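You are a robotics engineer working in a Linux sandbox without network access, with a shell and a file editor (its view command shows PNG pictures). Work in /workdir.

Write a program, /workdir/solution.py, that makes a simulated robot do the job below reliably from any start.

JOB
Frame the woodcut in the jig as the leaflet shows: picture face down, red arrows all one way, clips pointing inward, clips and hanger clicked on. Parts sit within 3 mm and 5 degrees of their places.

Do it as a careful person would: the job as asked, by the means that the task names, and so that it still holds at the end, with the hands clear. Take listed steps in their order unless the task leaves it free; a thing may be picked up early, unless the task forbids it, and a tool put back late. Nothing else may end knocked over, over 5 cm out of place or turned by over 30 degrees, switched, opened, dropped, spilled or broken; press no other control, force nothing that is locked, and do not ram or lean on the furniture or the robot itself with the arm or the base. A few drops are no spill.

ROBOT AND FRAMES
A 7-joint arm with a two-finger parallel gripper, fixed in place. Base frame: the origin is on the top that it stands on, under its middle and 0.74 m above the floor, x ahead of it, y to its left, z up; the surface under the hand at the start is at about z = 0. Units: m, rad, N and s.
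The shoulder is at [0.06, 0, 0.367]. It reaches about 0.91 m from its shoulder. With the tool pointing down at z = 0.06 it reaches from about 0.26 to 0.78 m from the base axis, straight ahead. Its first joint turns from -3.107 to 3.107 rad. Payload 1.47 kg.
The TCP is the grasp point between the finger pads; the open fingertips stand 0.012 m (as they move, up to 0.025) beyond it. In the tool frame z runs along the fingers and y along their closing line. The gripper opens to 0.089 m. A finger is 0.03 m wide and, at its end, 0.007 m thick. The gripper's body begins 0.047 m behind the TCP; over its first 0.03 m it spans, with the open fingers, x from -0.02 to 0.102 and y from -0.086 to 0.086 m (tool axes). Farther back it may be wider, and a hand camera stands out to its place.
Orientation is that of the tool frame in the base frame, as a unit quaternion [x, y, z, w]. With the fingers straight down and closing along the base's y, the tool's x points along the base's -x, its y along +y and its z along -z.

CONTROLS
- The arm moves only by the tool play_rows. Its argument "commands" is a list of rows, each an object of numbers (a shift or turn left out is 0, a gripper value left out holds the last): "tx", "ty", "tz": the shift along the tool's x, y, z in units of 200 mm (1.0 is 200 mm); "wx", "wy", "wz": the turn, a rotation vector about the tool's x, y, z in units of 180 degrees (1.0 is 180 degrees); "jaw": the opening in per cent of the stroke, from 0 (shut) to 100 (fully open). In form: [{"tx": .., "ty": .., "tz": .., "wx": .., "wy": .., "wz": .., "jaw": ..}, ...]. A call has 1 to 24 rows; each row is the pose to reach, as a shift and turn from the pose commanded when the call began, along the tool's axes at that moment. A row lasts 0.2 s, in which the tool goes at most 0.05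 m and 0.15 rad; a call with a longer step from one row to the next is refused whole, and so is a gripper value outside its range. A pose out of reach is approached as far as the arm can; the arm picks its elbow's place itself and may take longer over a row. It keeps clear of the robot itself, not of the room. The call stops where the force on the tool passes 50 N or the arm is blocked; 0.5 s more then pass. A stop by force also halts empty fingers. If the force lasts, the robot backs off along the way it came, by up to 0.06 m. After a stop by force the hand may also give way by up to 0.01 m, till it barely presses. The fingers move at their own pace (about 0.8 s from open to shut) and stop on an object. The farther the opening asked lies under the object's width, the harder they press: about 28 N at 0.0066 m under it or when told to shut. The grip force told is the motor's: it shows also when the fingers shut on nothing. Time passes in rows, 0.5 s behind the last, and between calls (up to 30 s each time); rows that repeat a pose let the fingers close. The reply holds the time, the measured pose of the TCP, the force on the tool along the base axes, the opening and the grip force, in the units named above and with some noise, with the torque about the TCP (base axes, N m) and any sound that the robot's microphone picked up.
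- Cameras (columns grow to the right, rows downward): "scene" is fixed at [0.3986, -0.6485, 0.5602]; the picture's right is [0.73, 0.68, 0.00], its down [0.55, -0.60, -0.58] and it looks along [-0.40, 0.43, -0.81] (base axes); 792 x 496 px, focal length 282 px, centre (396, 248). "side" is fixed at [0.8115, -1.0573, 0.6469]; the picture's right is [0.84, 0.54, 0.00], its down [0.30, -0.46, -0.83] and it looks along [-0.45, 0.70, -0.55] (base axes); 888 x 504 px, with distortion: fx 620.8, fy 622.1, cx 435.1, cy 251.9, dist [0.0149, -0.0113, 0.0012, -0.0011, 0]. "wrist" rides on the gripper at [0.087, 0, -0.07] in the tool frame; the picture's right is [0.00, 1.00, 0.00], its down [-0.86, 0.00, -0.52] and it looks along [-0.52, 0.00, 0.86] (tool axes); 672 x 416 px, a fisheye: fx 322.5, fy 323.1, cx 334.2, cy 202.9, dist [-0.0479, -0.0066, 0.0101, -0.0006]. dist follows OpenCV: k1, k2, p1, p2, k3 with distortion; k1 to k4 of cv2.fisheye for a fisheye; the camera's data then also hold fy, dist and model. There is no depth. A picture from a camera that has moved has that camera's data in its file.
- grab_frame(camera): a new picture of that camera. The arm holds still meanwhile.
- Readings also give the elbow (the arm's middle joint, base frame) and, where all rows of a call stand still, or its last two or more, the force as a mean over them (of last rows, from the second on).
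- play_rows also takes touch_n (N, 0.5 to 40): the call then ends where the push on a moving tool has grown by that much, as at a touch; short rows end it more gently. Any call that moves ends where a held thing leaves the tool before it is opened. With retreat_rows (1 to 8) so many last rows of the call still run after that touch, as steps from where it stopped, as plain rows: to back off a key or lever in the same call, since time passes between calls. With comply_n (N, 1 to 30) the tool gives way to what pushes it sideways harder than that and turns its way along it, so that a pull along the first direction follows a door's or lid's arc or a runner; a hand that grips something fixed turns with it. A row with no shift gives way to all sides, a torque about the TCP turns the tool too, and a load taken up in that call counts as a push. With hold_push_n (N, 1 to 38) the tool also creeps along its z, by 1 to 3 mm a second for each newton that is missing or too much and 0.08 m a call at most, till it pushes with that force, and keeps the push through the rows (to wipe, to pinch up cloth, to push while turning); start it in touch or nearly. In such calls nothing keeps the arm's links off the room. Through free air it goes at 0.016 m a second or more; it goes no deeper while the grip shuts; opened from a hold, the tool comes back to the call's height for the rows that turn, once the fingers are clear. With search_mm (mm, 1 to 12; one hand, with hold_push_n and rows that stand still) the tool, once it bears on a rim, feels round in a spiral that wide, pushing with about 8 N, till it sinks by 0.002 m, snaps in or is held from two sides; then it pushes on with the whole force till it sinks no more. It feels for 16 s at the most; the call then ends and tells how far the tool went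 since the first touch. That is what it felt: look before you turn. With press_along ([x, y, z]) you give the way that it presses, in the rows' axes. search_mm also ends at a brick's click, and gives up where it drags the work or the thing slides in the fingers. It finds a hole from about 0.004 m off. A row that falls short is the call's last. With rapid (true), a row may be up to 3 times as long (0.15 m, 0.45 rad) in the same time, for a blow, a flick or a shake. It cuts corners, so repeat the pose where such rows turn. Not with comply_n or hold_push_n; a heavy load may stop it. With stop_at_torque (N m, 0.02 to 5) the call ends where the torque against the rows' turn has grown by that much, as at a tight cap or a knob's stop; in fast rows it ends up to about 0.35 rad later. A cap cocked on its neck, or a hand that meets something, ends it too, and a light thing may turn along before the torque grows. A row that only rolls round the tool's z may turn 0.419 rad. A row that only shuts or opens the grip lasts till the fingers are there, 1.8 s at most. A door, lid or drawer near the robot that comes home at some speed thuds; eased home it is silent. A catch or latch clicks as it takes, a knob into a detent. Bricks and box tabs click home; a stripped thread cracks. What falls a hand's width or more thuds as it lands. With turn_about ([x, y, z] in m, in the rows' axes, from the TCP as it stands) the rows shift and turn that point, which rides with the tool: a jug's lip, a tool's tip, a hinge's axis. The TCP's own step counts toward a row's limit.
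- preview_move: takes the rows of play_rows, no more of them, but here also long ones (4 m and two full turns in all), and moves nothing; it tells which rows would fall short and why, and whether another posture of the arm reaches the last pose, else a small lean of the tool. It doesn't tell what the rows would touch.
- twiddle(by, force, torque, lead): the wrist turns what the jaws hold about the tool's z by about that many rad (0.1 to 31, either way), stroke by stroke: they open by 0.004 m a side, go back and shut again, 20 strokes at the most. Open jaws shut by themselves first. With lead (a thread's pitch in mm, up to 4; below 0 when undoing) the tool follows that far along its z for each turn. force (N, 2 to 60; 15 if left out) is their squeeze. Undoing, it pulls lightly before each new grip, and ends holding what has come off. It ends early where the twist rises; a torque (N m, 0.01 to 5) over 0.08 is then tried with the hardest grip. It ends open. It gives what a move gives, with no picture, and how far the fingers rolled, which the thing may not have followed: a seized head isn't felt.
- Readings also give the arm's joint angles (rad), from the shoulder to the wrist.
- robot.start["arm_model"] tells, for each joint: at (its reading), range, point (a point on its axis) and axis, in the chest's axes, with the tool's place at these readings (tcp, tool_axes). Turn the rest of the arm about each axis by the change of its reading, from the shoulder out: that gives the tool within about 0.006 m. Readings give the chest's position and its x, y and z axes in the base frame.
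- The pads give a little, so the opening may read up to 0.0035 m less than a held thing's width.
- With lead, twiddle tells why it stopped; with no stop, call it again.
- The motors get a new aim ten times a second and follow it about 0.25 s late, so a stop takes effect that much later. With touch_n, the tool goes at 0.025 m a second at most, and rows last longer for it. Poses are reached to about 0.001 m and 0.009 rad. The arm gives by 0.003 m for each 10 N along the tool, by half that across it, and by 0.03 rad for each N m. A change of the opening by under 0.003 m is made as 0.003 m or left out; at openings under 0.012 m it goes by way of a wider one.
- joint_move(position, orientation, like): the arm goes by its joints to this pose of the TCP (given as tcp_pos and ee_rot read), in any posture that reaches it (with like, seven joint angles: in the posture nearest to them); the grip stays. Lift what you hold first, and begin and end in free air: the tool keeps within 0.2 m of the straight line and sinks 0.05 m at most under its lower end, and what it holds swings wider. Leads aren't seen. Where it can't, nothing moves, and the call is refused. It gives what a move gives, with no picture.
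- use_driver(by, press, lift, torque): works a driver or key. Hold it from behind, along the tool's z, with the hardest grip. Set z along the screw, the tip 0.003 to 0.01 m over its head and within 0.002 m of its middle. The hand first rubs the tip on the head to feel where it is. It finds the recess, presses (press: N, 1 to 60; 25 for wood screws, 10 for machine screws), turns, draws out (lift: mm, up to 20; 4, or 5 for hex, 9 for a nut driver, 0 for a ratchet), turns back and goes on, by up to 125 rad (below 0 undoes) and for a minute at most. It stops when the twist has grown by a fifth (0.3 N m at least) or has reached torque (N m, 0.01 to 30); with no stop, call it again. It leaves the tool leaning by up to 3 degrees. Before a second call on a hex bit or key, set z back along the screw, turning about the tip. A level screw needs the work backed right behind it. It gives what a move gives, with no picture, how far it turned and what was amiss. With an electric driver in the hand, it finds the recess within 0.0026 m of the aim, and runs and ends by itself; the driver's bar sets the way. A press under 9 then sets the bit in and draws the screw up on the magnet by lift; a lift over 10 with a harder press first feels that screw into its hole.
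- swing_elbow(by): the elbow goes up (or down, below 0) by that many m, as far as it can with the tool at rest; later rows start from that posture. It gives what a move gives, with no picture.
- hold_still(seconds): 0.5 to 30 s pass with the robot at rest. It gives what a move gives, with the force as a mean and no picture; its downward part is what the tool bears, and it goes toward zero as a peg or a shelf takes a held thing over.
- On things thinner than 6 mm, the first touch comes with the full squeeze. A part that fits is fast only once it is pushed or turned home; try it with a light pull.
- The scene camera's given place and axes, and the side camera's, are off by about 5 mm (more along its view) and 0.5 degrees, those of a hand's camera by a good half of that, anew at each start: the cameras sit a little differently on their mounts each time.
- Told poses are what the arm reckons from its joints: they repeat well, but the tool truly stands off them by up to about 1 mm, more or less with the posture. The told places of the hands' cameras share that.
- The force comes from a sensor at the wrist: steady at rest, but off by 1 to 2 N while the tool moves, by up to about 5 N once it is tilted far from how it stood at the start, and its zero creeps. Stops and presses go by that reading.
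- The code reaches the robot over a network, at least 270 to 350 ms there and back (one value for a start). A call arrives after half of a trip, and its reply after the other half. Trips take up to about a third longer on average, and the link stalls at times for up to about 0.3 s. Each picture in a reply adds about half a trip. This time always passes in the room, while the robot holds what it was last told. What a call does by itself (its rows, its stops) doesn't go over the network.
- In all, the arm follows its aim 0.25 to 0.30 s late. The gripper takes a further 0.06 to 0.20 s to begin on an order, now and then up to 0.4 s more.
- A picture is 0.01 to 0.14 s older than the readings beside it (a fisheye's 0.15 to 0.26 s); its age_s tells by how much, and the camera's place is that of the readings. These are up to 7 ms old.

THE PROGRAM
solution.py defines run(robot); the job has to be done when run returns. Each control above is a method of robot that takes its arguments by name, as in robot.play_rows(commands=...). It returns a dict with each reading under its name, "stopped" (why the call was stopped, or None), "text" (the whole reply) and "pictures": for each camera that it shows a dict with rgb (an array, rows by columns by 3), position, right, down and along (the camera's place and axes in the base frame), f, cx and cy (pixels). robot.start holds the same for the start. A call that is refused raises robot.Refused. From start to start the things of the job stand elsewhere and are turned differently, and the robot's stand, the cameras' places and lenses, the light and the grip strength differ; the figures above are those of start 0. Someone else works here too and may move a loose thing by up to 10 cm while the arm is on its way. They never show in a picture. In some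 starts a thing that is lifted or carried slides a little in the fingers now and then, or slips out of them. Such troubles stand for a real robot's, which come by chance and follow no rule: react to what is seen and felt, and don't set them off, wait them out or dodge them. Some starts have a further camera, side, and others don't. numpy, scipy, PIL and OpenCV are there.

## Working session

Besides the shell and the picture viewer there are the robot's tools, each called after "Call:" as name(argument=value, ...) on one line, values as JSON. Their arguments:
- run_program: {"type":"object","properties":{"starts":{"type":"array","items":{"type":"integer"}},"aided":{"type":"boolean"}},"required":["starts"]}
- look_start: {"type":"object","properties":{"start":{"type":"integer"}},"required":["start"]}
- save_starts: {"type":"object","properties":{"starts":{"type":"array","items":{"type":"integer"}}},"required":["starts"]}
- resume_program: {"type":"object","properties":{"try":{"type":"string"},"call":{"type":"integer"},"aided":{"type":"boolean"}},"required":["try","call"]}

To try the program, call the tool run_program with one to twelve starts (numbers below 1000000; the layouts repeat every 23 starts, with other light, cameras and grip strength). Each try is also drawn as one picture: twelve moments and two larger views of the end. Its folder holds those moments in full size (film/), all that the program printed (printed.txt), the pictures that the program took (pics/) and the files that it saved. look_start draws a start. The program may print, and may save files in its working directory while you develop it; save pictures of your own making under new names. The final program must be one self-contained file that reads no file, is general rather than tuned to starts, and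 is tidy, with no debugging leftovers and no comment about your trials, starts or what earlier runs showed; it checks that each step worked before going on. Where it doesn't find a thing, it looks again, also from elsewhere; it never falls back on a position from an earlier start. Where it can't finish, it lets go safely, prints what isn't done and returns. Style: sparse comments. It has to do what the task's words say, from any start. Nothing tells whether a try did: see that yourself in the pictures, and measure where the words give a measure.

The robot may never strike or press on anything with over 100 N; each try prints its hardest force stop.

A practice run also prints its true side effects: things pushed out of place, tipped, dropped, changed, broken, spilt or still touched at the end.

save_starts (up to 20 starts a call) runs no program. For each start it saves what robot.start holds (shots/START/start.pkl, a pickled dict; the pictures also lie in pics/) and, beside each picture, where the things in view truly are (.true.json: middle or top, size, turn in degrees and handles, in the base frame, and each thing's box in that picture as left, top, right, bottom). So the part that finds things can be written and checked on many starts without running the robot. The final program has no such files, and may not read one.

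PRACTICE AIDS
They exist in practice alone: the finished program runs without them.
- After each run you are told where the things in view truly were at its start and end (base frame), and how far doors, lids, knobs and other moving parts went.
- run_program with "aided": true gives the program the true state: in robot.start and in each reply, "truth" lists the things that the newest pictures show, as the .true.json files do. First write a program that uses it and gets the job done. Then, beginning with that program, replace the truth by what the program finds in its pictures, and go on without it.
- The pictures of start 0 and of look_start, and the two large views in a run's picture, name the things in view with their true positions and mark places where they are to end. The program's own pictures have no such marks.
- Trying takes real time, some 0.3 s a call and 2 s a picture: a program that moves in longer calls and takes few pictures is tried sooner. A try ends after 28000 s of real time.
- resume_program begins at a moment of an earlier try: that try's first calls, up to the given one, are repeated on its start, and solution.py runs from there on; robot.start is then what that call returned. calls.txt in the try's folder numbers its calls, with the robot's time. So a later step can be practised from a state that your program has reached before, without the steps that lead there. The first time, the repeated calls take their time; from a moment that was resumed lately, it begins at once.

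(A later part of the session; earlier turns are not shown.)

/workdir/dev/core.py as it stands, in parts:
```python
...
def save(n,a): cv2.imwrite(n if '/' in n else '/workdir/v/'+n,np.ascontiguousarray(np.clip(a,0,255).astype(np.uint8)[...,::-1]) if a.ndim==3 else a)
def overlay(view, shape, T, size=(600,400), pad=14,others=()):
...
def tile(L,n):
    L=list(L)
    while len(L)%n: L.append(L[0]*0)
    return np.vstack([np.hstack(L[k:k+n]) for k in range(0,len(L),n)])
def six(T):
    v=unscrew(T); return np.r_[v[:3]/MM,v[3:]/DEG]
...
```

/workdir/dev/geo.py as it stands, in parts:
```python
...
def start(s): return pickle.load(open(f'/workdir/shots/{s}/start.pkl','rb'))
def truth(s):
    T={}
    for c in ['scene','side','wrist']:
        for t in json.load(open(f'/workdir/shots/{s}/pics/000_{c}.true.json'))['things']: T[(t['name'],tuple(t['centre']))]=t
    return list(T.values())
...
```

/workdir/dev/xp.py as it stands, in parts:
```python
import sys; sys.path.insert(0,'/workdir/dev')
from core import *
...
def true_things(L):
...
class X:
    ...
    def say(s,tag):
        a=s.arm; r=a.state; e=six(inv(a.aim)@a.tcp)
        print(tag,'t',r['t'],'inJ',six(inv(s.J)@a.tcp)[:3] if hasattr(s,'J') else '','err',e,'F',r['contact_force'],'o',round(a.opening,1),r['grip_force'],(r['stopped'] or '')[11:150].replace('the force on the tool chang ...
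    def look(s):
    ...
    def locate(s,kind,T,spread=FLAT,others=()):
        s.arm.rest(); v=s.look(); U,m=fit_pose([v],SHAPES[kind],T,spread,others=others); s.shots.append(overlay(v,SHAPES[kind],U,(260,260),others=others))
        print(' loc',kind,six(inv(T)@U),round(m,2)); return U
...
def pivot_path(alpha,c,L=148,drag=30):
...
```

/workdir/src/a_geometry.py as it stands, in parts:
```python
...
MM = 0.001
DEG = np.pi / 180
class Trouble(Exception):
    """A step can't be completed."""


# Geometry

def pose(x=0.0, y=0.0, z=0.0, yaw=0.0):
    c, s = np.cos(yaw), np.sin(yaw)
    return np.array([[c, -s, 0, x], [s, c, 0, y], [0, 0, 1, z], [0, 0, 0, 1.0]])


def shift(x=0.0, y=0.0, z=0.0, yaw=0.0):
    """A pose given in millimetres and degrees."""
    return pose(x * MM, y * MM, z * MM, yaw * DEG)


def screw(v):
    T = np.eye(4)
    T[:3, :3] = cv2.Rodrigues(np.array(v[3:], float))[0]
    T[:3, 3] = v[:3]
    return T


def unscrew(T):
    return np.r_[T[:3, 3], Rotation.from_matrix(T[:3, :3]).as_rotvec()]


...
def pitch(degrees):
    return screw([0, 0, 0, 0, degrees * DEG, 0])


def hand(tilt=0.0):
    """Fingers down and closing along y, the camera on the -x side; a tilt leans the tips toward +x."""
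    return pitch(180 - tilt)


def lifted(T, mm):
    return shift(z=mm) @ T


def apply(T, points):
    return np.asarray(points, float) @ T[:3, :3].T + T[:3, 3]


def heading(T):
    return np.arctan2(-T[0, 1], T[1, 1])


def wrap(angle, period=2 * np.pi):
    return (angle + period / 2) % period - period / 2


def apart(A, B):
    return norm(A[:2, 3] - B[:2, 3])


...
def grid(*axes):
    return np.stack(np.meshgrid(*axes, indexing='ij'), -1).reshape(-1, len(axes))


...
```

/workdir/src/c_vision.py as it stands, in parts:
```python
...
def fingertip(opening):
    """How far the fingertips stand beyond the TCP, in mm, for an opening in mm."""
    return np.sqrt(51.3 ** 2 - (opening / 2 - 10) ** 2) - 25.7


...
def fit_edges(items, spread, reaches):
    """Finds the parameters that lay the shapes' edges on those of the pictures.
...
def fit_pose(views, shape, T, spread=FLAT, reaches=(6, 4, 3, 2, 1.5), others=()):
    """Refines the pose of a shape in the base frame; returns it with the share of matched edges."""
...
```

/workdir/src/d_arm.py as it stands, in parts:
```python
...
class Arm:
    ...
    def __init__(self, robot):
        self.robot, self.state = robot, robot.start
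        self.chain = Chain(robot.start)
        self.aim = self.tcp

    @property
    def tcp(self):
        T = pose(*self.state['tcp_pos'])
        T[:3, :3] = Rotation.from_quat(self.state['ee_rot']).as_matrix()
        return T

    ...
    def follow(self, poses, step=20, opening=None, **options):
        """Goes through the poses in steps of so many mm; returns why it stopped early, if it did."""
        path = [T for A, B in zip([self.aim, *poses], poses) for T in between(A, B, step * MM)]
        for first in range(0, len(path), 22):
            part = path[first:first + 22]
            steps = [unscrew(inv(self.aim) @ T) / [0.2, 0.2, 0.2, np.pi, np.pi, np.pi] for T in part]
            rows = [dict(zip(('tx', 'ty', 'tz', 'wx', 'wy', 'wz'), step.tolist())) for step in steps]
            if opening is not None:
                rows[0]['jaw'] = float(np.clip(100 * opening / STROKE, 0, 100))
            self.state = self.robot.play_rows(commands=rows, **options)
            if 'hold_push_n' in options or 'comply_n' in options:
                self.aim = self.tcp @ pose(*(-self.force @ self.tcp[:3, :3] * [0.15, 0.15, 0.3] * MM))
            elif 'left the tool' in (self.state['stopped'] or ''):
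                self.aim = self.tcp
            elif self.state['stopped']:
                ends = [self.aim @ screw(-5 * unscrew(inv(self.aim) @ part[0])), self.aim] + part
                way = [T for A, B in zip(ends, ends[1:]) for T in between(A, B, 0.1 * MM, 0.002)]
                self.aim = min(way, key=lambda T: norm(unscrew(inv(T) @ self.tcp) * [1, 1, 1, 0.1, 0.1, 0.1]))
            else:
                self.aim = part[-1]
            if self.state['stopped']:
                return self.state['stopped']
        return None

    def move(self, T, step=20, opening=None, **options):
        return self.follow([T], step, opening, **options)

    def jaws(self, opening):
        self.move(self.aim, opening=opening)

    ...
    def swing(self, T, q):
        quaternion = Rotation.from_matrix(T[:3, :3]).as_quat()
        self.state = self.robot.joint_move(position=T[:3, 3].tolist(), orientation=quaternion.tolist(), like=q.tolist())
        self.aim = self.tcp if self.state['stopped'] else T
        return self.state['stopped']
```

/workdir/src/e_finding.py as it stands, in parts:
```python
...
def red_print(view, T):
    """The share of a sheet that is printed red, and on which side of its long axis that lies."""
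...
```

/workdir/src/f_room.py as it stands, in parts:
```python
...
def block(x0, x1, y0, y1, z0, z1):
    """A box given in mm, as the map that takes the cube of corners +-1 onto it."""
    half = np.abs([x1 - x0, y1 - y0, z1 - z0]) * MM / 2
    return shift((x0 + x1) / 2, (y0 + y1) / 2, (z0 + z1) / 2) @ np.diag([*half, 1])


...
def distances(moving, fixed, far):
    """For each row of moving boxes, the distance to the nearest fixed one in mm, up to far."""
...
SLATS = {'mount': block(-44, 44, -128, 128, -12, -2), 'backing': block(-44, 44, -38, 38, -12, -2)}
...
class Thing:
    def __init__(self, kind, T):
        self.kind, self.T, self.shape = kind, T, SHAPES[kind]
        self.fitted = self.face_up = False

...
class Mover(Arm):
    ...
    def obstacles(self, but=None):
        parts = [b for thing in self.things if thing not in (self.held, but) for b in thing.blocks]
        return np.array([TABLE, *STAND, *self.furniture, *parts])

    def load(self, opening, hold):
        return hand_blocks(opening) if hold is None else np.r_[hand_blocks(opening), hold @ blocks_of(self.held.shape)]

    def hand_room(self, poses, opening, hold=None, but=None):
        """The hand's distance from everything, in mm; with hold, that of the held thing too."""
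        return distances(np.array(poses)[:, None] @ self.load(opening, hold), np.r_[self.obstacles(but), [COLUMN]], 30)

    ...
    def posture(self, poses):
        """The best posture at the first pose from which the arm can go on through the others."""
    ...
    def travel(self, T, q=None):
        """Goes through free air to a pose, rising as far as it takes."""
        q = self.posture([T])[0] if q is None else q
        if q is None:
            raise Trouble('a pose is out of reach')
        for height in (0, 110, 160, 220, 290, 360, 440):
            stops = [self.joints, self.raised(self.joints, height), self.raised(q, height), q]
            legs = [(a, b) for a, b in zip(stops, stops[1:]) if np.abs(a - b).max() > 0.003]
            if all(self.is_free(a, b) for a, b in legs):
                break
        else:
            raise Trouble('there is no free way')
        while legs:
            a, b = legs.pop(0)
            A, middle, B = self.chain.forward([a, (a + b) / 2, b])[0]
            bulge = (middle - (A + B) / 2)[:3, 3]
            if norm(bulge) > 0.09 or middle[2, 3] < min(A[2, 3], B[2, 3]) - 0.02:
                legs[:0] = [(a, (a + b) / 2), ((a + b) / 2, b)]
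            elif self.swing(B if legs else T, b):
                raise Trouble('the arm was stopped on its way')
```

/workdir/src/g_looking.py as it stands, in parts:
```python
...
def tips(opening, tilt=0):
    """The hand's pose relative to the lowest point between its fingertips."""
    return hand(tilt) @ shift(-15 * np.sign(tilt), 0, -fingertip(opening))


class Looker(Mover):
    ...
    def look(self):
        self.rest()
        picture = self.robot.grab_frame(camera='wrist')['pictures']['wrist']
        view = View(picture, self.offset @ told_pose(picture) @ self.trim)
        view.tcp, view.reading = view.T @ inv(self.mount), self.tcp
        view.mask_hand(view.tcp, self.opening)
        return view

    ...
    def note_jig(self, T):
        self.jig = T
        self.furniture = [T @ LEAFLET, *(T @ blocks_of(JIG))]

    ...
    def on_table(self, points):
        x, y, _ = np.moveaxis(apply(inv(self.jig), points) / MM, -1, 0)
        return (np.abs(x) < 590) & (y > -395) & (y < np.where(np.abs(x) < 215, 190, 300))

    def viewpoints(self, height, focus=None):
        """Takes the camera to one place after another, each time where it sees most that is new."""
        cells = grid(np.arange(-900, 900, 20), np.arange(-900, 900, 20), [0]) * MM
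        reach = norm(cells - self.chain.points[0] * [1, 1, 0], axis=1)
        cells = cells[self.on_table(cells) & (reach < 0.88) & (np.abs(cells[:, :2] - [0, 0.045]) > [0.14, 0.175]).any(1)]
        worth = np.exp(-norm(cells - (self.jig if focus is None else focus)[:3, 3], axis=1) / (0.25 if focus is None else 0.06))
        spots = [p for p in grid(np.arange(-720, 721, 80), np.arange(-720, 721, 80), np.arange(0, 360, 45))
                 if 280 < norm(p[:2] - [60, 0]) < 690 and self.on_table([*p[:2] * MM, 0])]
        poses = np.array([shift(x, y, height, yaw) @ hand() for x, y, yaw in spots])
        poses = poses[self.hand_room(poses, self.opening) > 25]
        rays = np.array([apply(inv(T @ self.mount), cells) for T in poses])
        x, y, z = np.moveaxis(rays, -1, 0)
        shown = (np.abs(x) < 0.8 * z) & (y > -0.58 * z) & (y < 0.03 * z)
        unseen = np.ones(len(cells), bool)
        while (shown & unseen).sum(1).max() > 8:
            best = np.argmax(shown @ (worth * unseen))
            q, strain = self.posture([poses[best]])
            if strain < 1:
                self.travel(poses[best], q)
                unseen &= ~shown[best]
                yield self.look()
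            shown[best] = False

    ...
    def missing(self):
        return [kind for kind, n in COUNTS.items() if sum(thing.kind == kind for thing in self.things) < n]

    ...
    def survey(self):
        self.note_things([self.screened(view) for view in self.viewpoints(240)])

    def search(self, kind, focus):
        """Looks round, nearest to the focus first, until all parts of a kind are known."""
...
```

View /workdir/v/a.png

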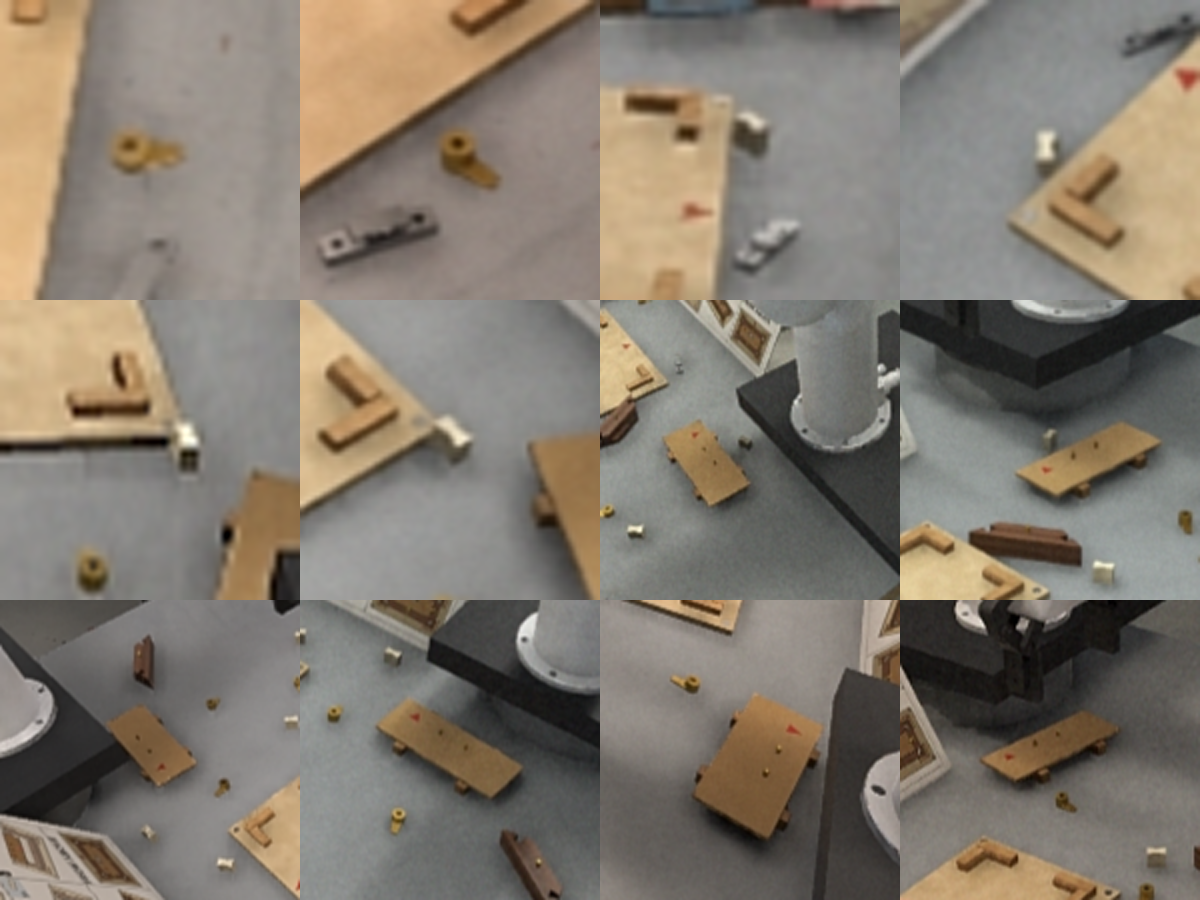

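```bash
cd /workdir/src; cat > h_gripping.py <<'E'


# Gripping

class Grip:
    """A way to take a part: the hand's pose in the part's frame, the part's width there and the opening.

    A grip that fits will do for the part's next step; any other only serves to fetch it."""

    def __init__(self, place, tilt, width, opening, fits):
        self.T, self.width, self.opening, self.fits = place @ tips(width, tilt), width, opening, fits


def grips_of(thing):
    """All grips for a part, best first."""
    kind, grips = thing.kind, []
    if thing.face_up and thing.racked:
        grips += [Grip(shift(yaw=end) @ shift(74, 0, 1.25) @ hand(tilt) @ shift(-8, 0, 8) @ inv(hand(tilt)),
                       tilt, 58, 70, True) for tilt in (-35, -45, -28) for end in (0, 180)]
    for tilt in (0, -15, -30, -45, 15, 25, -60):
        upright = tilt == 0
        if 'rail' in kind:
            aside = 30 if kind == 'long rail' else 12
            grips += [Grip(shift(x, 0, 12, turn), tilt, 22, opening, upright)
                      for x in (0, aside, -aside) for opening in (40, 31) for turn in (0, 180)]
        elif kind == 'key':
            grips += [Grip(shift(0, 0, z, turn) @ shift(x), tilt, width, width + play, upright)
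                      for x in ((0, 7, -7) if upright else (0,)) for z in ((12,) if upright else (5, 11.5))
                      for turn, width in ((0, 9.5), (180, 9.5), (90, 16.5), (270, 16.5)) for play in (16, 8)]
        elif kind == 'clip':
            grips += [Grip(shift(0, 0, 3.5, 22.5 + 45 * k) @ shift(x), tilt, 12.1, opening, upright)
                      for x in ((0, 8, -8) if upright else (0,)) for k in (3, 4, 0, 7, 2, 5, 1, 6)
                      for opening in (26, 20)]
        elif kind == 'hanger':
            grips += [Grip(shift(x, 0, 3.5 if upright else 1.5, turn), tilt, 10.1, opening, upright and x == 0)
                      for x in (0, 14, -14) for opening in (26, 18) for turn in (0, 180)]
            grips += [Grip(shift(0, 0, 1.5, turn), tilt, 44, 54, False) for turn in (90, 270)]
        elif thing.racked or upright:
            x, z = (59, 0) if not thing.racked else (62.5, -2.5) if upright else (65, -6)
            grips += [Grip(shift(yaw=end) @ shift(x, 0, z, turn), tilt, 58, opening, not thing.face_up)
                      for opening in (70, 65) for turn in (0, 180) for end in (0, 180)]
    if 'rail' in kind:
        grips += [Grip(shift(0, 0, 22.5, turn), -45, 4.9, 20, False) for turn in range(0, 360, 30)]
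    if kind == 'backing':
        grips += [Grip(shift(0, 8.2, 3.5, turn), tilt, 35.8, 48, False) for tilt in (0, -30, -45, -60) for turn in (90, 270)]
    if kind == 'clip':
        grips += [Grip(shift(14, 0, 0, turn), 0, 7.5, 20, False) for turn in (0, 180)]
    return sorted(grips, key=lambda grip: not grip.fits)


def approaches(T):
    """Ways down to a pose: from straight above, or along the fingers where something overhangs."""
    yield [lifted(T, z) for z in (60, 35, 15, 0)]
    if T[2, 2] > -0.95:
        yield [lifted(T @ shift(z=-back), 8) for back in (75, 50, 25, 0)] + [T]


class Handler(Looker):
    """Picks parts up and sets them down."""

    def way_to(self, thing, T, grip):
        """A free way to the grip on a part that lies at T, with the posture to begin it in."""
        for way in approaches(T @ grip.T):
            if self.hand_room(way, grip.opening, but=thing).min() > 2:
                q, _ = self.posture(way)
                if q is not None:
                    return way, q
        return None

    def choose_grip(self, thing, goal):
        """The best grip that can be had; goal gives the poses that a fitting grip must reach later."""
        for grip in grips_of(thing):
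            if self.way_to(thing, thing.T, grip):
                grip.fits = grip.fits and goal(inv(grip.T)) is not None
                if grip.fits:
                    return grip
        return next((grip for grip in grips_of(thing) if self.way_to(thing, thing.T, grip)), None)
E
cd ../dev; sed -i 's/self.fitted = self.face_up = False/self.fitted = self.face_up = False\n\n    @property\n    def racked(self):\n        return self.T[2, 3] > RACK * MM \/ 2/' ../src/f_room.py
cat > f1.py <<'E'
from core import *
from xp import true_things
import geo,sys,time
JS=pickle.load(open('jigs.pkl','rb'))
for k in (1,3,8,10,13,17,18): JS[k]=pickle.load(open(f'../runs/017_start{k}/survey.pkl','rb'))[0]
class R: pass
def world(k,cls=None):
    r=R(); r.start=geo.start(k); a=(cls or Handler)(r); a.note_jig(JS[k]); TT=true_things(geo.truth(k)); a.things=[Thing(*t) for t in TT]
    for t in a.things:
        if t.kind in SLATS: a.furniture.append(t.T@SLATS[t.kind])
        if t.kind=='mount': a.rack=t.T
        t.face_up=t.kind=='card'
    return a
ORDER=['long rail','short rail','key','pane','mount','card','backing','clip']
if __name__=='__main__':
  for k in range(23):
    a=world(k); out=[]; t0=time.time()
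    for kind in ORDER:
        for th in [t for t in a.things if t.kind==kind]:
            G=grips_of(th); res=None
            for i,g in enumerate(G):
                w=a.way_to(th,th.T,g)
                if w: res=i; break
            rho=norm(th.T[:2,3]-[.06,0])
            if res is None: out.append(f'!!{kind} {six(inv(a.jig)@th.T)[[0,1,5]].round()} rho{rho:.2f} room{max(a.hand_room([th.T@g.T],g.opening,but=th)[0] for g in G):.0f}')
            else:
                tilt=np.degrees(np.arccos(-g.T[2,2]))
                if tilt>1 and kind!='card' or not g.fits or (kind=='card' and res>1): out.append(f'{kind} {rho:.2f} t{tilt:.0f} w{g.width}'+' F'*(not g.fits)+' axial'*(len(w[0])>4))
            a.things.remove(th)
    print(k,round(time.time()-t0,1),out)
E
python3 f1.py
```

```text
0 0.3 ['long rail 0.75 t15 w22 F']
1 1.1 ['long rail 0.77 t45 w4.9 F', 'card 0.64 t0 w58 F']
2 0.4 ['long rail 0.74 t15 w22 F', 'pane 0.78 t15 w58', '!!clip [-44.  82.   4.] rho0.54 room-4']
3 1.2 ['long rail 0.79 t45 w4.9 F', 'pane 0.79 t15 w58', 'mount 0.79 t15 w58', 'card 0.79 t15 w58 F']
4 0.8 ['long rail 0.74 t15 w22 F', 'pane 0.79 t15 w58', 'clip 0.22 t15 w12.1 F']
5 0.3 ['long rail 0.78 t15 w22 F', 'key 0.20 t30 w9.5 F axial']
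6 0.3 ['long rail 0.76 t15 w22 F']
7 1.6 ['long rail 0.74 t45 w4.9 F', 'key 0.17 t15 w16.5 F', 'pane 0.80 t15 w58']
8 0.3 ['pane 0.78 t15 w58']
9 0.6 ['long rail 0.79 t15 w22 F', 'short rail 0.23 t15 w22 F', 'key 0.20 t45 w9.5 F', 'card 0.64 t0 w58 F', 'backing 0.14 t45 w58 axial']
10 0.4 ['long rail 0.77 t15 w22 F', 'backing 0.18 t15 w58']
11 0.3 ['long rail 0.80 t30 w22 F', 'backing 0.19 t15 w58']
12 0.4 ['long rail 0.78 t30 w22 F', 'backing 0.14 t45 w35.8 F axial']
13 0.4 ['long rail 0.81 t30 w22 F', 'backing 0.19 t15 w58']
14 0.7 ['key 0.17 t45 w9.5 F', 'card 0.66 t0 w58 F', 'backing 0.19 t15 w58']
15 1.2 ['long rail 0.81 t45 w4.9 F']
16 0.5 ['long rail 0.74 t15 w22 F', 'key 0.14 t60 w9.5 F axial', 'backing 0.19 t15 w58']
17 0.2 ['key 0.27 t30 w9.5 F', 'card 0.67 t28 w58']
18 0.3 ['long rail 0.76 t15 w22 F', 'card 0.68 t28 w58']
19 1.4 ['long rail 0.83 t45 w4.9 F', 'key 0.20 t15 w9.5 F', 'key 0.23 t30 w9.5 F']
20 1.1 ['long rail 0.84 t45 w4.9 F', 'card 0.63 t0 w58 F']
21 1.4 ['long rail 0.82 t45 w4.9 F']
22 1.0 ['long rail 0.81 t45 w4.9 F']
```

```bash
cd /workdir/src; python3 - <<'E'
s=open('h_gripping.py').read()
s=s[:s.index('class Handler')]+'''def pivot_path(tilt):
    """The hand's way while a hanging card's lower end drags on the table and the card tips onto its face."""
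    def clear(lean, slope):
        while 148 * np.sin(slope * DEG) + 70 * np.cos(lean * DEG) - 118 * np.sin(lean * DEG) < 28:
            lean -= 1
        return lean

    lean, path = next(t for t in range(85, 0, -1) if clear(t, 180 - t + tilt) == t), []
    for u, slope in zip(np.linspace(0, 1, 25), np.linspace(180 - lean + tilt, 5, 25)):
        lean = clear(min(lean, 85 * (1 - u) ** 0.7), slope)
        path.append(shift(-148 * np.cos(slope * DEG) - 30 * u ** 0.7, 0, 148 * np.sin(slope * DEG))
                    @ hand(lean) @ shift(7, 0, 8 - fingertip(58)))
    return np.array(path)


class Handler(Looker):
    """Picks parts up, turns them over and sets them down."""

    def way_to(self, thing, T, grip):
        """A free way to the grip on a part that lies at T, with the posture to begin it in."""
        for way in approaches(T @ grip.T):
            if self.hand_room(way, grip.opening, but=thing).min() > 2:
                q, _ = self.posture(way)
                if q is not None:
                    return way, q
        return None

    def choose_grip(self, thing, slot):
        """The best grip that can be had where the part lies, or None."""
        for grip in grips_of(thing):
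            if self.way_to(thing, thing.T, grip):
                grip.fits = grip.fits and (thing.face_up or self.can_fit(thing, slot, inv(grip.T)))
                if grip.fits:
                    return grip
        return next((grip for grip in grips_of(thing) if self.way_to(thing, thing.T, grip)), None)

    def can_fit(self, thing, slot, hold):
        T = self.seat(thing, slot, hold)
        way = [lifted(T, z) for z in (50, 25, 0)]
        return self.hand_room(way[:2], 70, but=thing).min() > 2 and self.posture(way)[0] is not None

    def seat(self, thing, slot, hold):
        """Where the hand lets go of a part. A sheet goes in far end first, the fingers staying above the rails."""
        if thing.kind not in SHEETS:
            return slot @ inv(hold)
        x, _, z = apply(inv(hold), grid([-15, 15], [0], [fingertip(58)]) * MM).T / MM
        end, rise = np.sign(x.sum()), 23.5 - (slot - self.jig)[2, 3] / MM - z
        return slot @ shift(-74 * end) @ pitch(-end * np.arcsin(rise / (end * x + 74)).max() / DEG) @ shift(74 * end) @ inv(hold)

    def look_at(self, thing, way):
        """A close picture of a part, with the hand turned as at the end of a way."""
        T = way[-1].copy()
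        T[:3, 3] = thing.T[:3, 3] - T[:3, :3] @ [0.01, 0, 0.068 + 0.5 * thing.shape.radius]
        q = self.posture([T])[0] if self.hand_room([T], self.opening) > 12 else None
        self.travel(*((way[0], self.posture(way)[0]) if q is None else (T, q)))
        return self.look()

    def sight(self, thing, view):
        """Updates a loose part from a close picture; forgets it if it isn't there."""
        poses, reach, turn = [thing.T], 10, 15 if thing.shape.radius < 25 * MM else 5
        if thing.kind in SHEETS:
            poses, reach = [lifted(thing.T, z - thing.T[2, 3] / MM) for z in (RACK, 0)], 20
        if thing.kind == 'hanger':
            poses.append(thing.T @ shift(yaw=180))
        T, match = max((locate(view, thing.shape, T, reach, turn) for T in poses), key=lambda fit: fit[1])
        if match < 0.33:
            self.things.remove(thing)
            raise Trouble(f'the {thing.kind} is no longer where it was')
        if thing.kind in ('card', 'backing'):
            share, side = red_print(view, T)
            thing.face_up = thing.kind == 'card' and share > 0.1
            if side < 0 and not thing.face_up:
                T = fit_pose([view], thing.shape, T @ shift(yaw=180), FLAT, (3, 2, 1.5))[0]
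        thing.T = T

    def take(self, thing, slot):
        """Looks at a part, grips it and lifts it; returns the grip."""
        seen_as = None
        for _ in range(4):
            grip = self.choose_grip(thing, slot)
            if grip is None:
                raise Trouble(f'the {thing.kind} is out of reach')
            way, q = self.way_to(thing, thing.T, grip)
            if seen_as is not None and abs(unscrew(inv(seen_as) @ way[-1])[3:]).max() < 20 * DEG:
                break
            self.jaws(grip.opening + 8)
            self.sight(thing, self.look_at(thing, way))
            seen_as = way[-1]
        self.jaws(grip.opening)
        self.travel(way[0], q)
        self.follow(way[1:2])
        flush = apply(way[-1], grid([-15, 15], [0], [fingertip(grip.width)]) * MM)[:, 2].min() < 0.5 * MM
        self.follow(way[2:] + [lifted(way[-1], -4 * flush)], 4, touch_n=4)
        short = (self.tcp - way[-1])[2, 3] / MM
        if short < 2.5:
            self.jaws(0)
        if abs(self.opening - grip.width) > 2.5:
            self.jaws(grip.opening)
            self.follow(way[-2::-1])
            raise Trouble(f'the grip on the {thing.kind} failed')
        self.held, self.hold = thing, inv(lifted(grip.T, short))
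        self.follow(way[-2::-1], 10)
        self.check_held()
        return grip

    def check_held(self):
        if self.held is None or self.opening < 2:
            raise Trouble('the part has slipped out')

    def let_go(self, opening):
        self.held.T = self.tcp @ self.hold
        self.held = self.hold = None
        self.jaws(opening)

    def free_spots(self, footprint):
        """Places on the bare table, well within reach, where a box has room around it; nearest first."""
        spots = np.array([shift(x, y, 0, yaw) for x, y, yaw in
                          grid(np.arange(-600, 650, 50), np.arange(-600, 650, 50), np.arange(0, 360, 45))
                          if 330 < norm([x - 60, y]) < 600])
        spots = spots[self.on_table(apply(footprint, grid([-1, 1], [-1, 1], [0])) @ spots[:, :3, :3].swapaxes(1, 2)
                                    + spots[:, None, :3, 3]).all(1)]
        room = distances((spots @ footprint)[:, None], self.obstacles()[1:], 30)
        order = np.lexsort((norm(spots[:, :2, 3] - self.aim[:2, 3], axis=1), -room))
        return spots[order[room[order] > 8]]

    def set_aside(self, grip, slot):
        """Puts the held part down where a better grip can be had."""
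        thing, hold = self.held, self.hold
        if thing.face_up:
            spots = [self.rack @ shift(0, y, 0, yaw) for y in (0, -90, 90) for yaw in (0, 180)]
            spots = [T for T in spots if all(apart(T, other.T) > 0.06 for other in self.things if other is not thing)]
        else:
            spots = self.free_spots(block(*np.c_[thing.shape.corners.min(0), thing.shape.corners.max(0)].ravel() / MM))
        for T in spots:
            thing.T = T
            if (found := self.way_to(thing, T, grip)) and (better := self.choose_grip(thing, slot)) and better.fits:
                break
        else:
            raise Trouble(f'there is no room for the {thing.kind}')
        way, q = found
        self.travel(way[0], q)
        self.follow(way[1:2])
        self.follow(way[2:] + [lifted(way[-1], -6)], 3, touch_n=3)
        self.let_go(grip.opening)
        self.follow(way[-2::-1])
        thing.T = T

    def turn_over(self, grip):
        """Lets the card's free end catch on the table, and lays the card down on its other side."""
        card, path = self.held, pivot_path(-np.arccos(-grip.T[2, 2]) / DEG)
        for site in self.free_spots(block(-195, 15, -45, 45, 0, 30)):
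            if self.hand_room(site @ path[:17:4], 58).min() > 15:
                q, strain = self.posture([lifted(site @ path[0], 25), *site @ path[::4]])
                if strain < 1:
                    break
        else:
            raise Trouble('there is no room to turn the card over')
        self.travel(lifted(site @ path[0], 25), q)
        if self.follow(list(site @ path), touch_n=12):
            self.follow([lifted(self.aim, 40)])
        self.move(lifted(self.aim, -10), 2, touch_n=3)
        self.let_go(68)
        self.move(lifted(self.aim, 50))
        card.T, card.face_up = site @ shift(-104, 0, 0, 180), False
'''
open('h_gripping.py','w').write(s)

s=open('d_arm.py').read()
s=s.replace("self.robot, self.state = robot, robot.start","self.robot, self.state, self.heard = robot, robot.start, ''")
s=s.replace("""            self.state = self.robot.play_rows(commands=rows, **options)
""","""            self.state = self.robot.play_rows(commands=rows, **options)
            self.heard += str(self.state.get('heard') or '')
""")
s=s.replace("""                self.aim = self.tcp
            elif self.state['stopped']:""","""                self.aim = self.tcp
                raise Slipped('the part has slipped out')
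            elif self.state['stopped']:""")
s=s.replace("""        self.aim = self.tcp if self.state['stopped'] else T
        return self.state['stopped']""","""        self.aim = self.tcp if self.state['stopped'] else T
        if self.state['stopped']:
            raise (Slipped if 'left the tool' in self.state['stopped'] else Trouble)('the arm was stopped on its way')""")
open('d_arm.py','w').write(s)
s=open('a_geometry.py').read()
s=s.replace('''completed."""
''','''completed."""


class Slipped(Trouble):
    """The held part has left the hand."""
''')
open('a_geometry.py','w').write(s)
s=open('f_room.py').read()
s=s.replace("""            elif self.swing(B if legs else T, b):
                raise Trouble('the arm was stopped on its way')""","""            else:
                self.swing(B if legs else T, b)""")
open('f_room.py','w').write(s)
s=open('g_looking.py').read()
s=s.replace("(np.abs(cells[:, :2] - [0, 0.045]) > [0.14, 0.175]).any(1)]","(np.abs(cells[:, :2] - [0, 0.045]) > [0.11, 0.145]).any(1)]")
s=s.replace("""        unseen = np.ones""","""        for z in (0.075, 0.105):
            eyes = (poses @ self.mount)[:, None, :3, 3]
            shown &= (np.abs((cells + (eyes - cells) * z / eyes[..., 2:])[..., :2] - [0, 0.045]) > [0.16, 0.195]).any(2)
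        unseen = np.ones""")
s=s.replace("while (shown & unseen).sum(1).max() > 8:","while (shown & unseen).sum(1).max() > 5:")
open('g_looking.py','w').write(s)
E
cat > i_job.py <<'E'


# The job

STEPS = [('long rail', shift(0, -41)), ('long rail', shift(0, 41, 0, 180)),
         ('short rail', shift(86, 0, 0, 90)), ('short rail', shift(-86, 0, 0, -90)),
         *(('key', shift(i * (97 - POCKET), j * (52 - POCKET), 9.5, -45 * i * j)) for i in (1, -1) for j in (1, -1)),
         ('pane', shift(z=9.5)), ('mount', shift(z=12.3)), ('card', shift(z=14.7)), ('backing', shift(z=17.3)),
         ('clip', shift(0, -41, 22, 90)), ('clip', shift(0, 41, 22, -90)),
         ('clip', shift(86, 0, 22, 180)), ('clip', shift(-86, 0, 22)), ('hanger', shift(0, 8.2, 20.5))]


class Framer(Handler):
    """Puts the parts into the jig, one after the other."""

    def check_hold(self):
        """Measures how the part sits in the fingers, where it may have slid."""
        view, shape, hold = self.look(), self.held.shape, self.hold
        self.check_held()

        def fit(start):
            def place(x):
                return screw([x[0], x[1], x[2], 0, x[3], 0]) @ start
            x, match = fit_edges([(view, shape, lambda x: inv(self.mount) @ place(x), ())],
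                                 (2 * MM, 0.5 * MM, 0.5 * MM, 1 * DEG), (3, 2, 2, 1.5))
            return place(x * [1, 0, 1, 1]), match

        self.hold, match = fit(hold)
        return match

    def height_over(self, T):
        return (self.tcp - T)[2, 3] / MM

    def insert_rail(self, slot, nudge):
        def at(y, z):
            return slot @ shift(nudge[0], y + nudge[1], z) @ inv(self.hold)

        # A short rail comes down just outside the mitres and then closes them.
        outside = -3 if self.held.kind == 'short rail' else 0
        self.move(at(outside, 26))
        self.follow([at(outside, 11), at(-0.4, 11), at(-0.4, -3)], 3, touch_n=6)
        if self.height_over(at(0, 0)) > 2:
            return False
        self.let_go(30)
        return True

    def insert_key(self, slot, nudge):
        T = slot @ shift(*nudge) @ inv(self.hold)
        self.move(lifted(T, 16))
        self.move(T, 2, touch_n=3)
        if self.height_over(T) > 4.5:
            self.follow([self.aim] * 3, hold_push_n=10, search_mm=3)
        if self.height_over(T) > 4.5:
            return False
        self.let_go(self.opening + 8)
        self.move(lifted(self.aim, 25))
        self.press(slot @ shift(z=17), T, 20)
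        return True

    def insert_sheet(self, slot, nudge):
        T = self.seat(self.held, slot @ shift(*nudge), self.hold)
        self.move(lifted(T, 17))
        self.move(T, 2, touch_n=3)
        if self.height_over(T) > 2:
            return False
        self.let_go(66)
        return True

    def insert_snap(self, slot, nudge):
        T = slot @ shift(*nudge) @ inv(self.hold)
        self.heard = ''
        self.move(lifted(T, 11))
        self.move(lifted(T, -2), 2, touch_n=3)
        if self.height_over(T) > 4.5:
            self.follow([self.aim] * 3, hold_push_n=10, search_mm=3)
        if self.height_over(T) > 4.5:
            return False
        self.move(lifted(self.aim, -15), 1.5, touch_n=32)
        self.move(lifted(self.aim, max(0, (self.tcp - self.aim)[2, 3] / MM)))
        self.let_go(self.opening + (9 if self.held.kind == 'clip' else 5))
        return True

    def press(self, top, like, force):
        """Presses on a point with shut fingers; returns how many mm too high it was met."""
        T = pose(*top[:3, 3], heading(like)) @ tips(0)
        self.move(lifted(T, 18), opening=0)
        self.jaws(0)
        self.move(lifted(T, -5), 2, touch_n=3)
        height = self.height_over(T)
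        if force > 3:
            self.move(lifted(self.aim, -0.45 * force), 2, touch_n=force)
        self.move(lifted(T, 30))
        return height

    def insert(self, slot):
        """Tries to seat the held part and let go of it."""
        kind = self.held.kind
        method = (self.insert_sheet if kind in SHEETS else self.insert_rail if 'rail' in kind
                  else self.insert_key if kind == 'key' else self.insert_snap)
        for nudge in ((0, 0), (0, 0.8), (0, -0.8), (1, 0), (-1, 0)):
            T = self.seat(self.held, slot, self.hold)
            self.travel(lifted(T, 40), self.posture([lifted(T, 40), T])[0])
            self.check_hold()
            if method(slot, nudge):
                self.move(lifted(self.aim, 40))
                return True
            self.move(lifted(self.aim, 25))
        return False

    def is_fitted(self, thing, slot):
        """Checks a part's place: a sheet's by touch, any other's by sight."""
        thing.T = slot
        if thing.kind in SHEETS:
            end = np.sign(apply(inv(slot), self.aim[:3, 3])[0])
            height = self.press(slot @ shift(45 * end, 0, thing.shape.prisms[0][2] / MM), self.aim, 3)
            return abs(height) < 1.5
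        self.jaws(40)
        view = self.look_at(thing, [self.aim])
        others = [(JIG, self.jig)] + [(other.shape, other.T) for other in self.things if other.fitted]
        thing.T, match = locate(view, thing.shape, slot, 6, 10, others)
        return match > 0.3 and apart(thing.T, slot) < 2.5 * MM and abs(wrap(heading(thing.T) - heading(slot))) < 4.5 * DEG

    def fit(self, kind, slot):
        """One try at a step; returns whether the part is now in its place."""
        loose = [thing for thing in self.things if thing.kind == kind and not thing.fitted]
        if not loose:
            self.search(kind, self.last_seen.get(kind))
            return False
        thing = min(loose, key=lambda thing: not getattr(self.choose_grip(thing, slot), 'fits', False))
        self.last_seen[kind] = thing.T
        grip = self.take(thing, slot)
        if grip.fits and thing.face_up:
            self.turn_over(grip)
        elif grip.fits and self.insert(slot):
            thing.fitted = self.is_fitted(thing, slot)
        else:
            self.set_aside(grip, slot)
        return thing.fitted

    def recover(self):
        if self.held is not None:
            self.last_seen[self.held.kind] = self.tcp
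            self.things.remove(self.held)
            self.held = self.hold = None

    def work(self):
        self.last_seen = {}
        self.find_and_calibrate()
        self.survey()
        for kind, slot in STEPS:
            self.step(kind, self.jig @ slot)
        self.move(lifted(self.aim, 100))

    def step(self, kind, slot):
        for _ in range(8):
            try:
                if self.fit(kind, slot):
                    return
            except Trouble as trouble:
                print(f'{trouble}; trying again')
                self.recover()
        raise Trouble(f'the {kind} could not be fitted')


def run(robot):
    try:
        Framer(robot).work()
    except Trouble as trouble:
        print(f'Not finished: {trouble}')
E
cd ../dev; cat > dbg.py <<'E'
"""Development wrapper: logs to log.txt, checkpoints after each step."""
import sys,time,traceback,copy; sys.path.insert(0,'/workdir/dev')
import core
from core import *
from xp import true_things
class Spy:
    def __init__(s,r,n=0): s.r=r; s.n=n; s.start=r.start; s.Refused=r.Refused; s.truth=r.start.get('truth'); s.t=0
    def __getattr__(s,name):
        def f(**k):
            s.n+=1; o=getattr(s.r,name)(**k); s.t=o.get('t',s.t)
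            if name=='grab_frame': s.truth=o.get('truth')
            st=o.get('stopped')
            if o.get('heard'): log('    heard',o['heard'])
            if st and 'as much as was asked' not in st: log('    STOP',name,st[:150])
            return o
        return f
LOG=None; A=None; SHOTS=[]
def log(*a): print(f'[{A.robot.n} {A.robot.t:.0f}s]' if A else '',*a,file=LOG,flush=True)
def r1(v): return np.round(v,1).tolist()
def truth_near(kind,T,r=.03):
    L=[(apart(U,T),U,t) for t in A.robot.truth or [] for k,U in true_things([t]) if k==kind]
    if not L or min(l[0] for l in L)>r: return ''
    _,U,t=min(L,key=lambda l:l[0]); e=six(inv(T)@U)[[0,1,2,5]]
    if kind in('key','pane','mount'): e[3]=wrap(e[3],180)
    return f'true{r1(e)} tilt{t["tilt"]}'
_locate=core.locate
def spy_locate(view,shape,T,*a,**k):
    o=_locate(view,shape,T,*a,**k); spy_locate.last.append(o); return o
spy_locate.last=[]; core.locate=spy_locate
def shot(view,shape,T,tag):
    try:
        im=overlay(view,shape,T,(220,220)); cv2.putText(im,f'{A.robot.n} {tag}',(2,12),0,.4,(255,255,0)); SHOTS.append(im)
    except Exception: pass
class Dbg(Framer):
    def look(s):
        s.view=super().look(); return s.view
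    def calibrate(s):
        o=super().calibrate(); log('cal',o,r1(six(s.trim))); return o
    def note_things(s,V):
        n=len(s.things); super().note_things(V); log('noted',len(V),'views',[(t.kind,r1(six(inv(s.jig)@t.T)[[0,1,2,5]])) for t in s.things[n:]] if len(V)==1 else len(s.things),'missing',s.missing())
    def sight(s,th,v):
        T=th.T; spy_locate.last=[]
        try: super().sight(th,v)
        finally:
            log('  sight',th.kind,[round(float(m),2) for _,m in spy_locate.last],'moved',r1(six(inv(T)@th.T)[[0,1,2,5]]),'UP'*int(th.face_up),truth_near(th.kind,th.T)); shot(v,th.shape,th.T,'sight')
    def take(s,th,slot):
        g=super().take(th,slot); log('  took',th.kind,'tilt',round(np.degrees(np.arccos(-g.T[2,2]))),'w',g.width,r1(s.opening),'fits',g.fits,'short',r1(six(inv(s.hold)@inv(g.T))[2])); return g
    def check_hold(s):
        H=s.hold; m=super().check_hold(); T=s.view.tcp@s.hold
        log('  hold',round(float(m),2),r1(six(s.hold@inv(H))[[0,2,4]]),'o',r1(s.opening),truth_near(s.held.kind,T)); shot(s.view,s.held.shape,T,'hold'); return m
    def height_over(s,T):
        h=super().height_over(T); log('   height',r1(h),'F',s.state['contact_force']); return h
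    def is_fitted(s,th,slot):
        spy_locate.last=[]; o=super().is_fitted(th,slot)
        log('  fitted',o,[round(float(m),2) for _,m in spy_locate.last],r1(six(inv(slot)@th.T)[[0,1,5]]),truth_near(th.kind,slot) if spy_locate.last else '')
        if spy_locate.last: shot(s.view,th.shape,th.T,'fitted')
        return o
    def set_aside(s,*a): super().set_aside(*a); log('  set aside')
    def turn_over(s,*a): super().turn_over(*a); log('  turned')
    def recover(s,*a): log('  TROUBLE',sys.exc_info()[1]); return super().recover(*a)
    def step(s,kind,slot):
        s.k=getattr(s,'k',0)+1
        if s.k<s.skip: return
        d={k:v for k,v in s.__dict__.items() if k not in('robot','view','state')}; d['n']=s.robot.n; pickle.dump(d,open(f'ck{s.k}.pkl','wb'))
        log('STEP',s.k,kind); super().step(kind,slot)
    def find_and_calibrate(s):
        if not s.skip: super().find_and_calibrate()
    def survey(s):
        if not s.skip: super().survey()
def go(robot,resume=None):
    global LOG,A
    LOG=open('log.txt','w'); SHOTS.clear()
    if resume:
        d=pickle.load(open(resume,'rb')); A=Dbg.__new__(Dbg); A.__dict__.update(d); A.robot=Spy(robot,d['n']); A.state=robot.start; A.skip=d['k']; A.k=0
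    else: A=Dbg(Spy(robot)); A.skip=0
    t=time.time()
    try: A.work()
    except Exception: log(traceback.format_exc()); print(traceback.format_exc()[-300:])
    print('end',A.robot.n,A.robot.t,round(time.time()-t))
    for k in range(0,len(SHOTS),35): save(f'./fits{k//35}.png',tile(SHOTS[k:k+35],7))
E
cat > ../solution.py <<'E'
import sys; sys.path.insert(0,'/workdir/dev')
import dbg
def run(robot): dbg.go(robot)
E
python3 -c "import dbg"; python3 - <<'E'
from f1 import *
import time
a=world(0,Framer); t=time.time(); S=a.free_spots(block(-195,15,-45,45,0,30)); print(len(S),time.time()-t)
from xp import pivot_path as old
print(np.abs(old(55,np.array([-7,0,fingertip(58)-8])*MM)[0]-pivot_path(-35)).max())
th=[t for t in a.things if t.kind=='card'][0]; g=grips_of(th)[0]; print(six(inv(shift(74,0,1.25)@hand(-35)@shift(7,0,8-fingertip(58)))@g.T))
E
```

```text
13 0.054950714111328125
5.551115123125783e-17
[-0.  0.  0.  0. -0.  0.]
```

Call:
run_program(starts=[0], aided=true)

```text
start 0: the program ran to its end; ended at 626 s after 337 calls; force stops 0; side effects: none; picture: runs/018_start0/film.png
truly, at the start (base frame, m): long frame rail middle [0.459, -0.29, 0.015], turned 107.0 degrees; long frame rail middle [0.468, -0.629, 0.015], turned -115.0 degrees; short frame rail middle [0.561, -0.071, 0.015], turned -64.0 degrees; short frame rail middle [0.395, 0.033, 0.015], turned 93.0 degrees; dovetail key middle [0.297, -0.044, 0.009], turned -119.0 degrees; dovetail key middle [0.179, -0.282, 0.009], turned 110.0 degrees; dovetail key middle [0.61, -0.269, 0.009], turned 162.0 degrees; dovetail key middle [0.369, -0.121, 0.009], turned 93.0 degrees; acrylic pane middle [0.345, -0.649, 0.014], turned 87.0 degrees; window mount middle [0.255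, -0.645, 0.013], turned 87.0 degrees; woodcut card middle [0.165, -0.641, 0.013], turned 87.0 degrees; backing board middle [0.231, -0.147, 0.017], turned 98.0 degrees; frame clip middle [0.392, -0.057, 0.006], turned -169.0 degrees; frame clip middle [0.565, -0.196, 0.006], turned -88.0 degrees; frame clip middle [0.201, -0.456, 0.006], turned -141.0 degrees; frame clip middle [0.367, -0.202, 0.006], turned 107.0 degrees
truly, at the end (base frame, m): long frame rail middle [0.338, -0.381, 0.024], turned 90.0 degrees; long frame rail middle [0.262, -0.38, 0.024], turned -90.0 degrees; short frame rail middle [0.3, -0.297, 0.024], turned 180.0 degrees; short frame rail middle [0.3, -0.463, 0.024], turned 0.0 degrees; dovetail key middle [0.339, -0.297, 0.028], turned 135.0 degrees; dovetail key middle [0.338, -0.464, 0.028], turned -135.0 degrees; dovetail key middle [0.261, -0.297, 0.028], turned 45.0 degrees; dovetail key middle [0.261, -0.464, 0.028], turned 135.0 degrees; acrylic pane middle [0.3, -0.381, 0.02], turned -90.0 degrees; window mount middle [0.301, -0.381, 0.023], turned -90.0 degrees; woodcut card middle [0.165, -0.641, 0.013], turned 87.0 degrees; backing board middle [0.231, -0.147, 0.017], turned 98.0 degrees; frame clip middle [0.392, -0.057, 0.006], turned -169.0 degrees; frame clip middle [0.565, -0.196, 0.006], turned -88.0 degrees; frame clip middle [0.201, -0.456, 0.006], turned -141.0 degrees; frame clip middle [0.367, -0.202, 0.006], turned 107.0 degrees
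the mount is out of reach; trying again
the mount is out of reach; trying again
the mount is out of reach; trying again
the mount is out of reach; trying again
the mount is out of reach; trying again
the mount is out of reach; trying again
the mount is out of reach; trying again
^^^^^
  File "/workdir/dev/dbg.py", line 65, in step
    log('STEP',s.k,kind); super().step(kind,slot)
                          ~~~~~~~~~~~~^^^^^^^^^^^
  File "/workdir/src/i_job.py", line 162, in step
    raise Trouble(f'the {kind} could not be fitted')
core.Trouble: the mount could not be fitted

end 337 625.5 298
```

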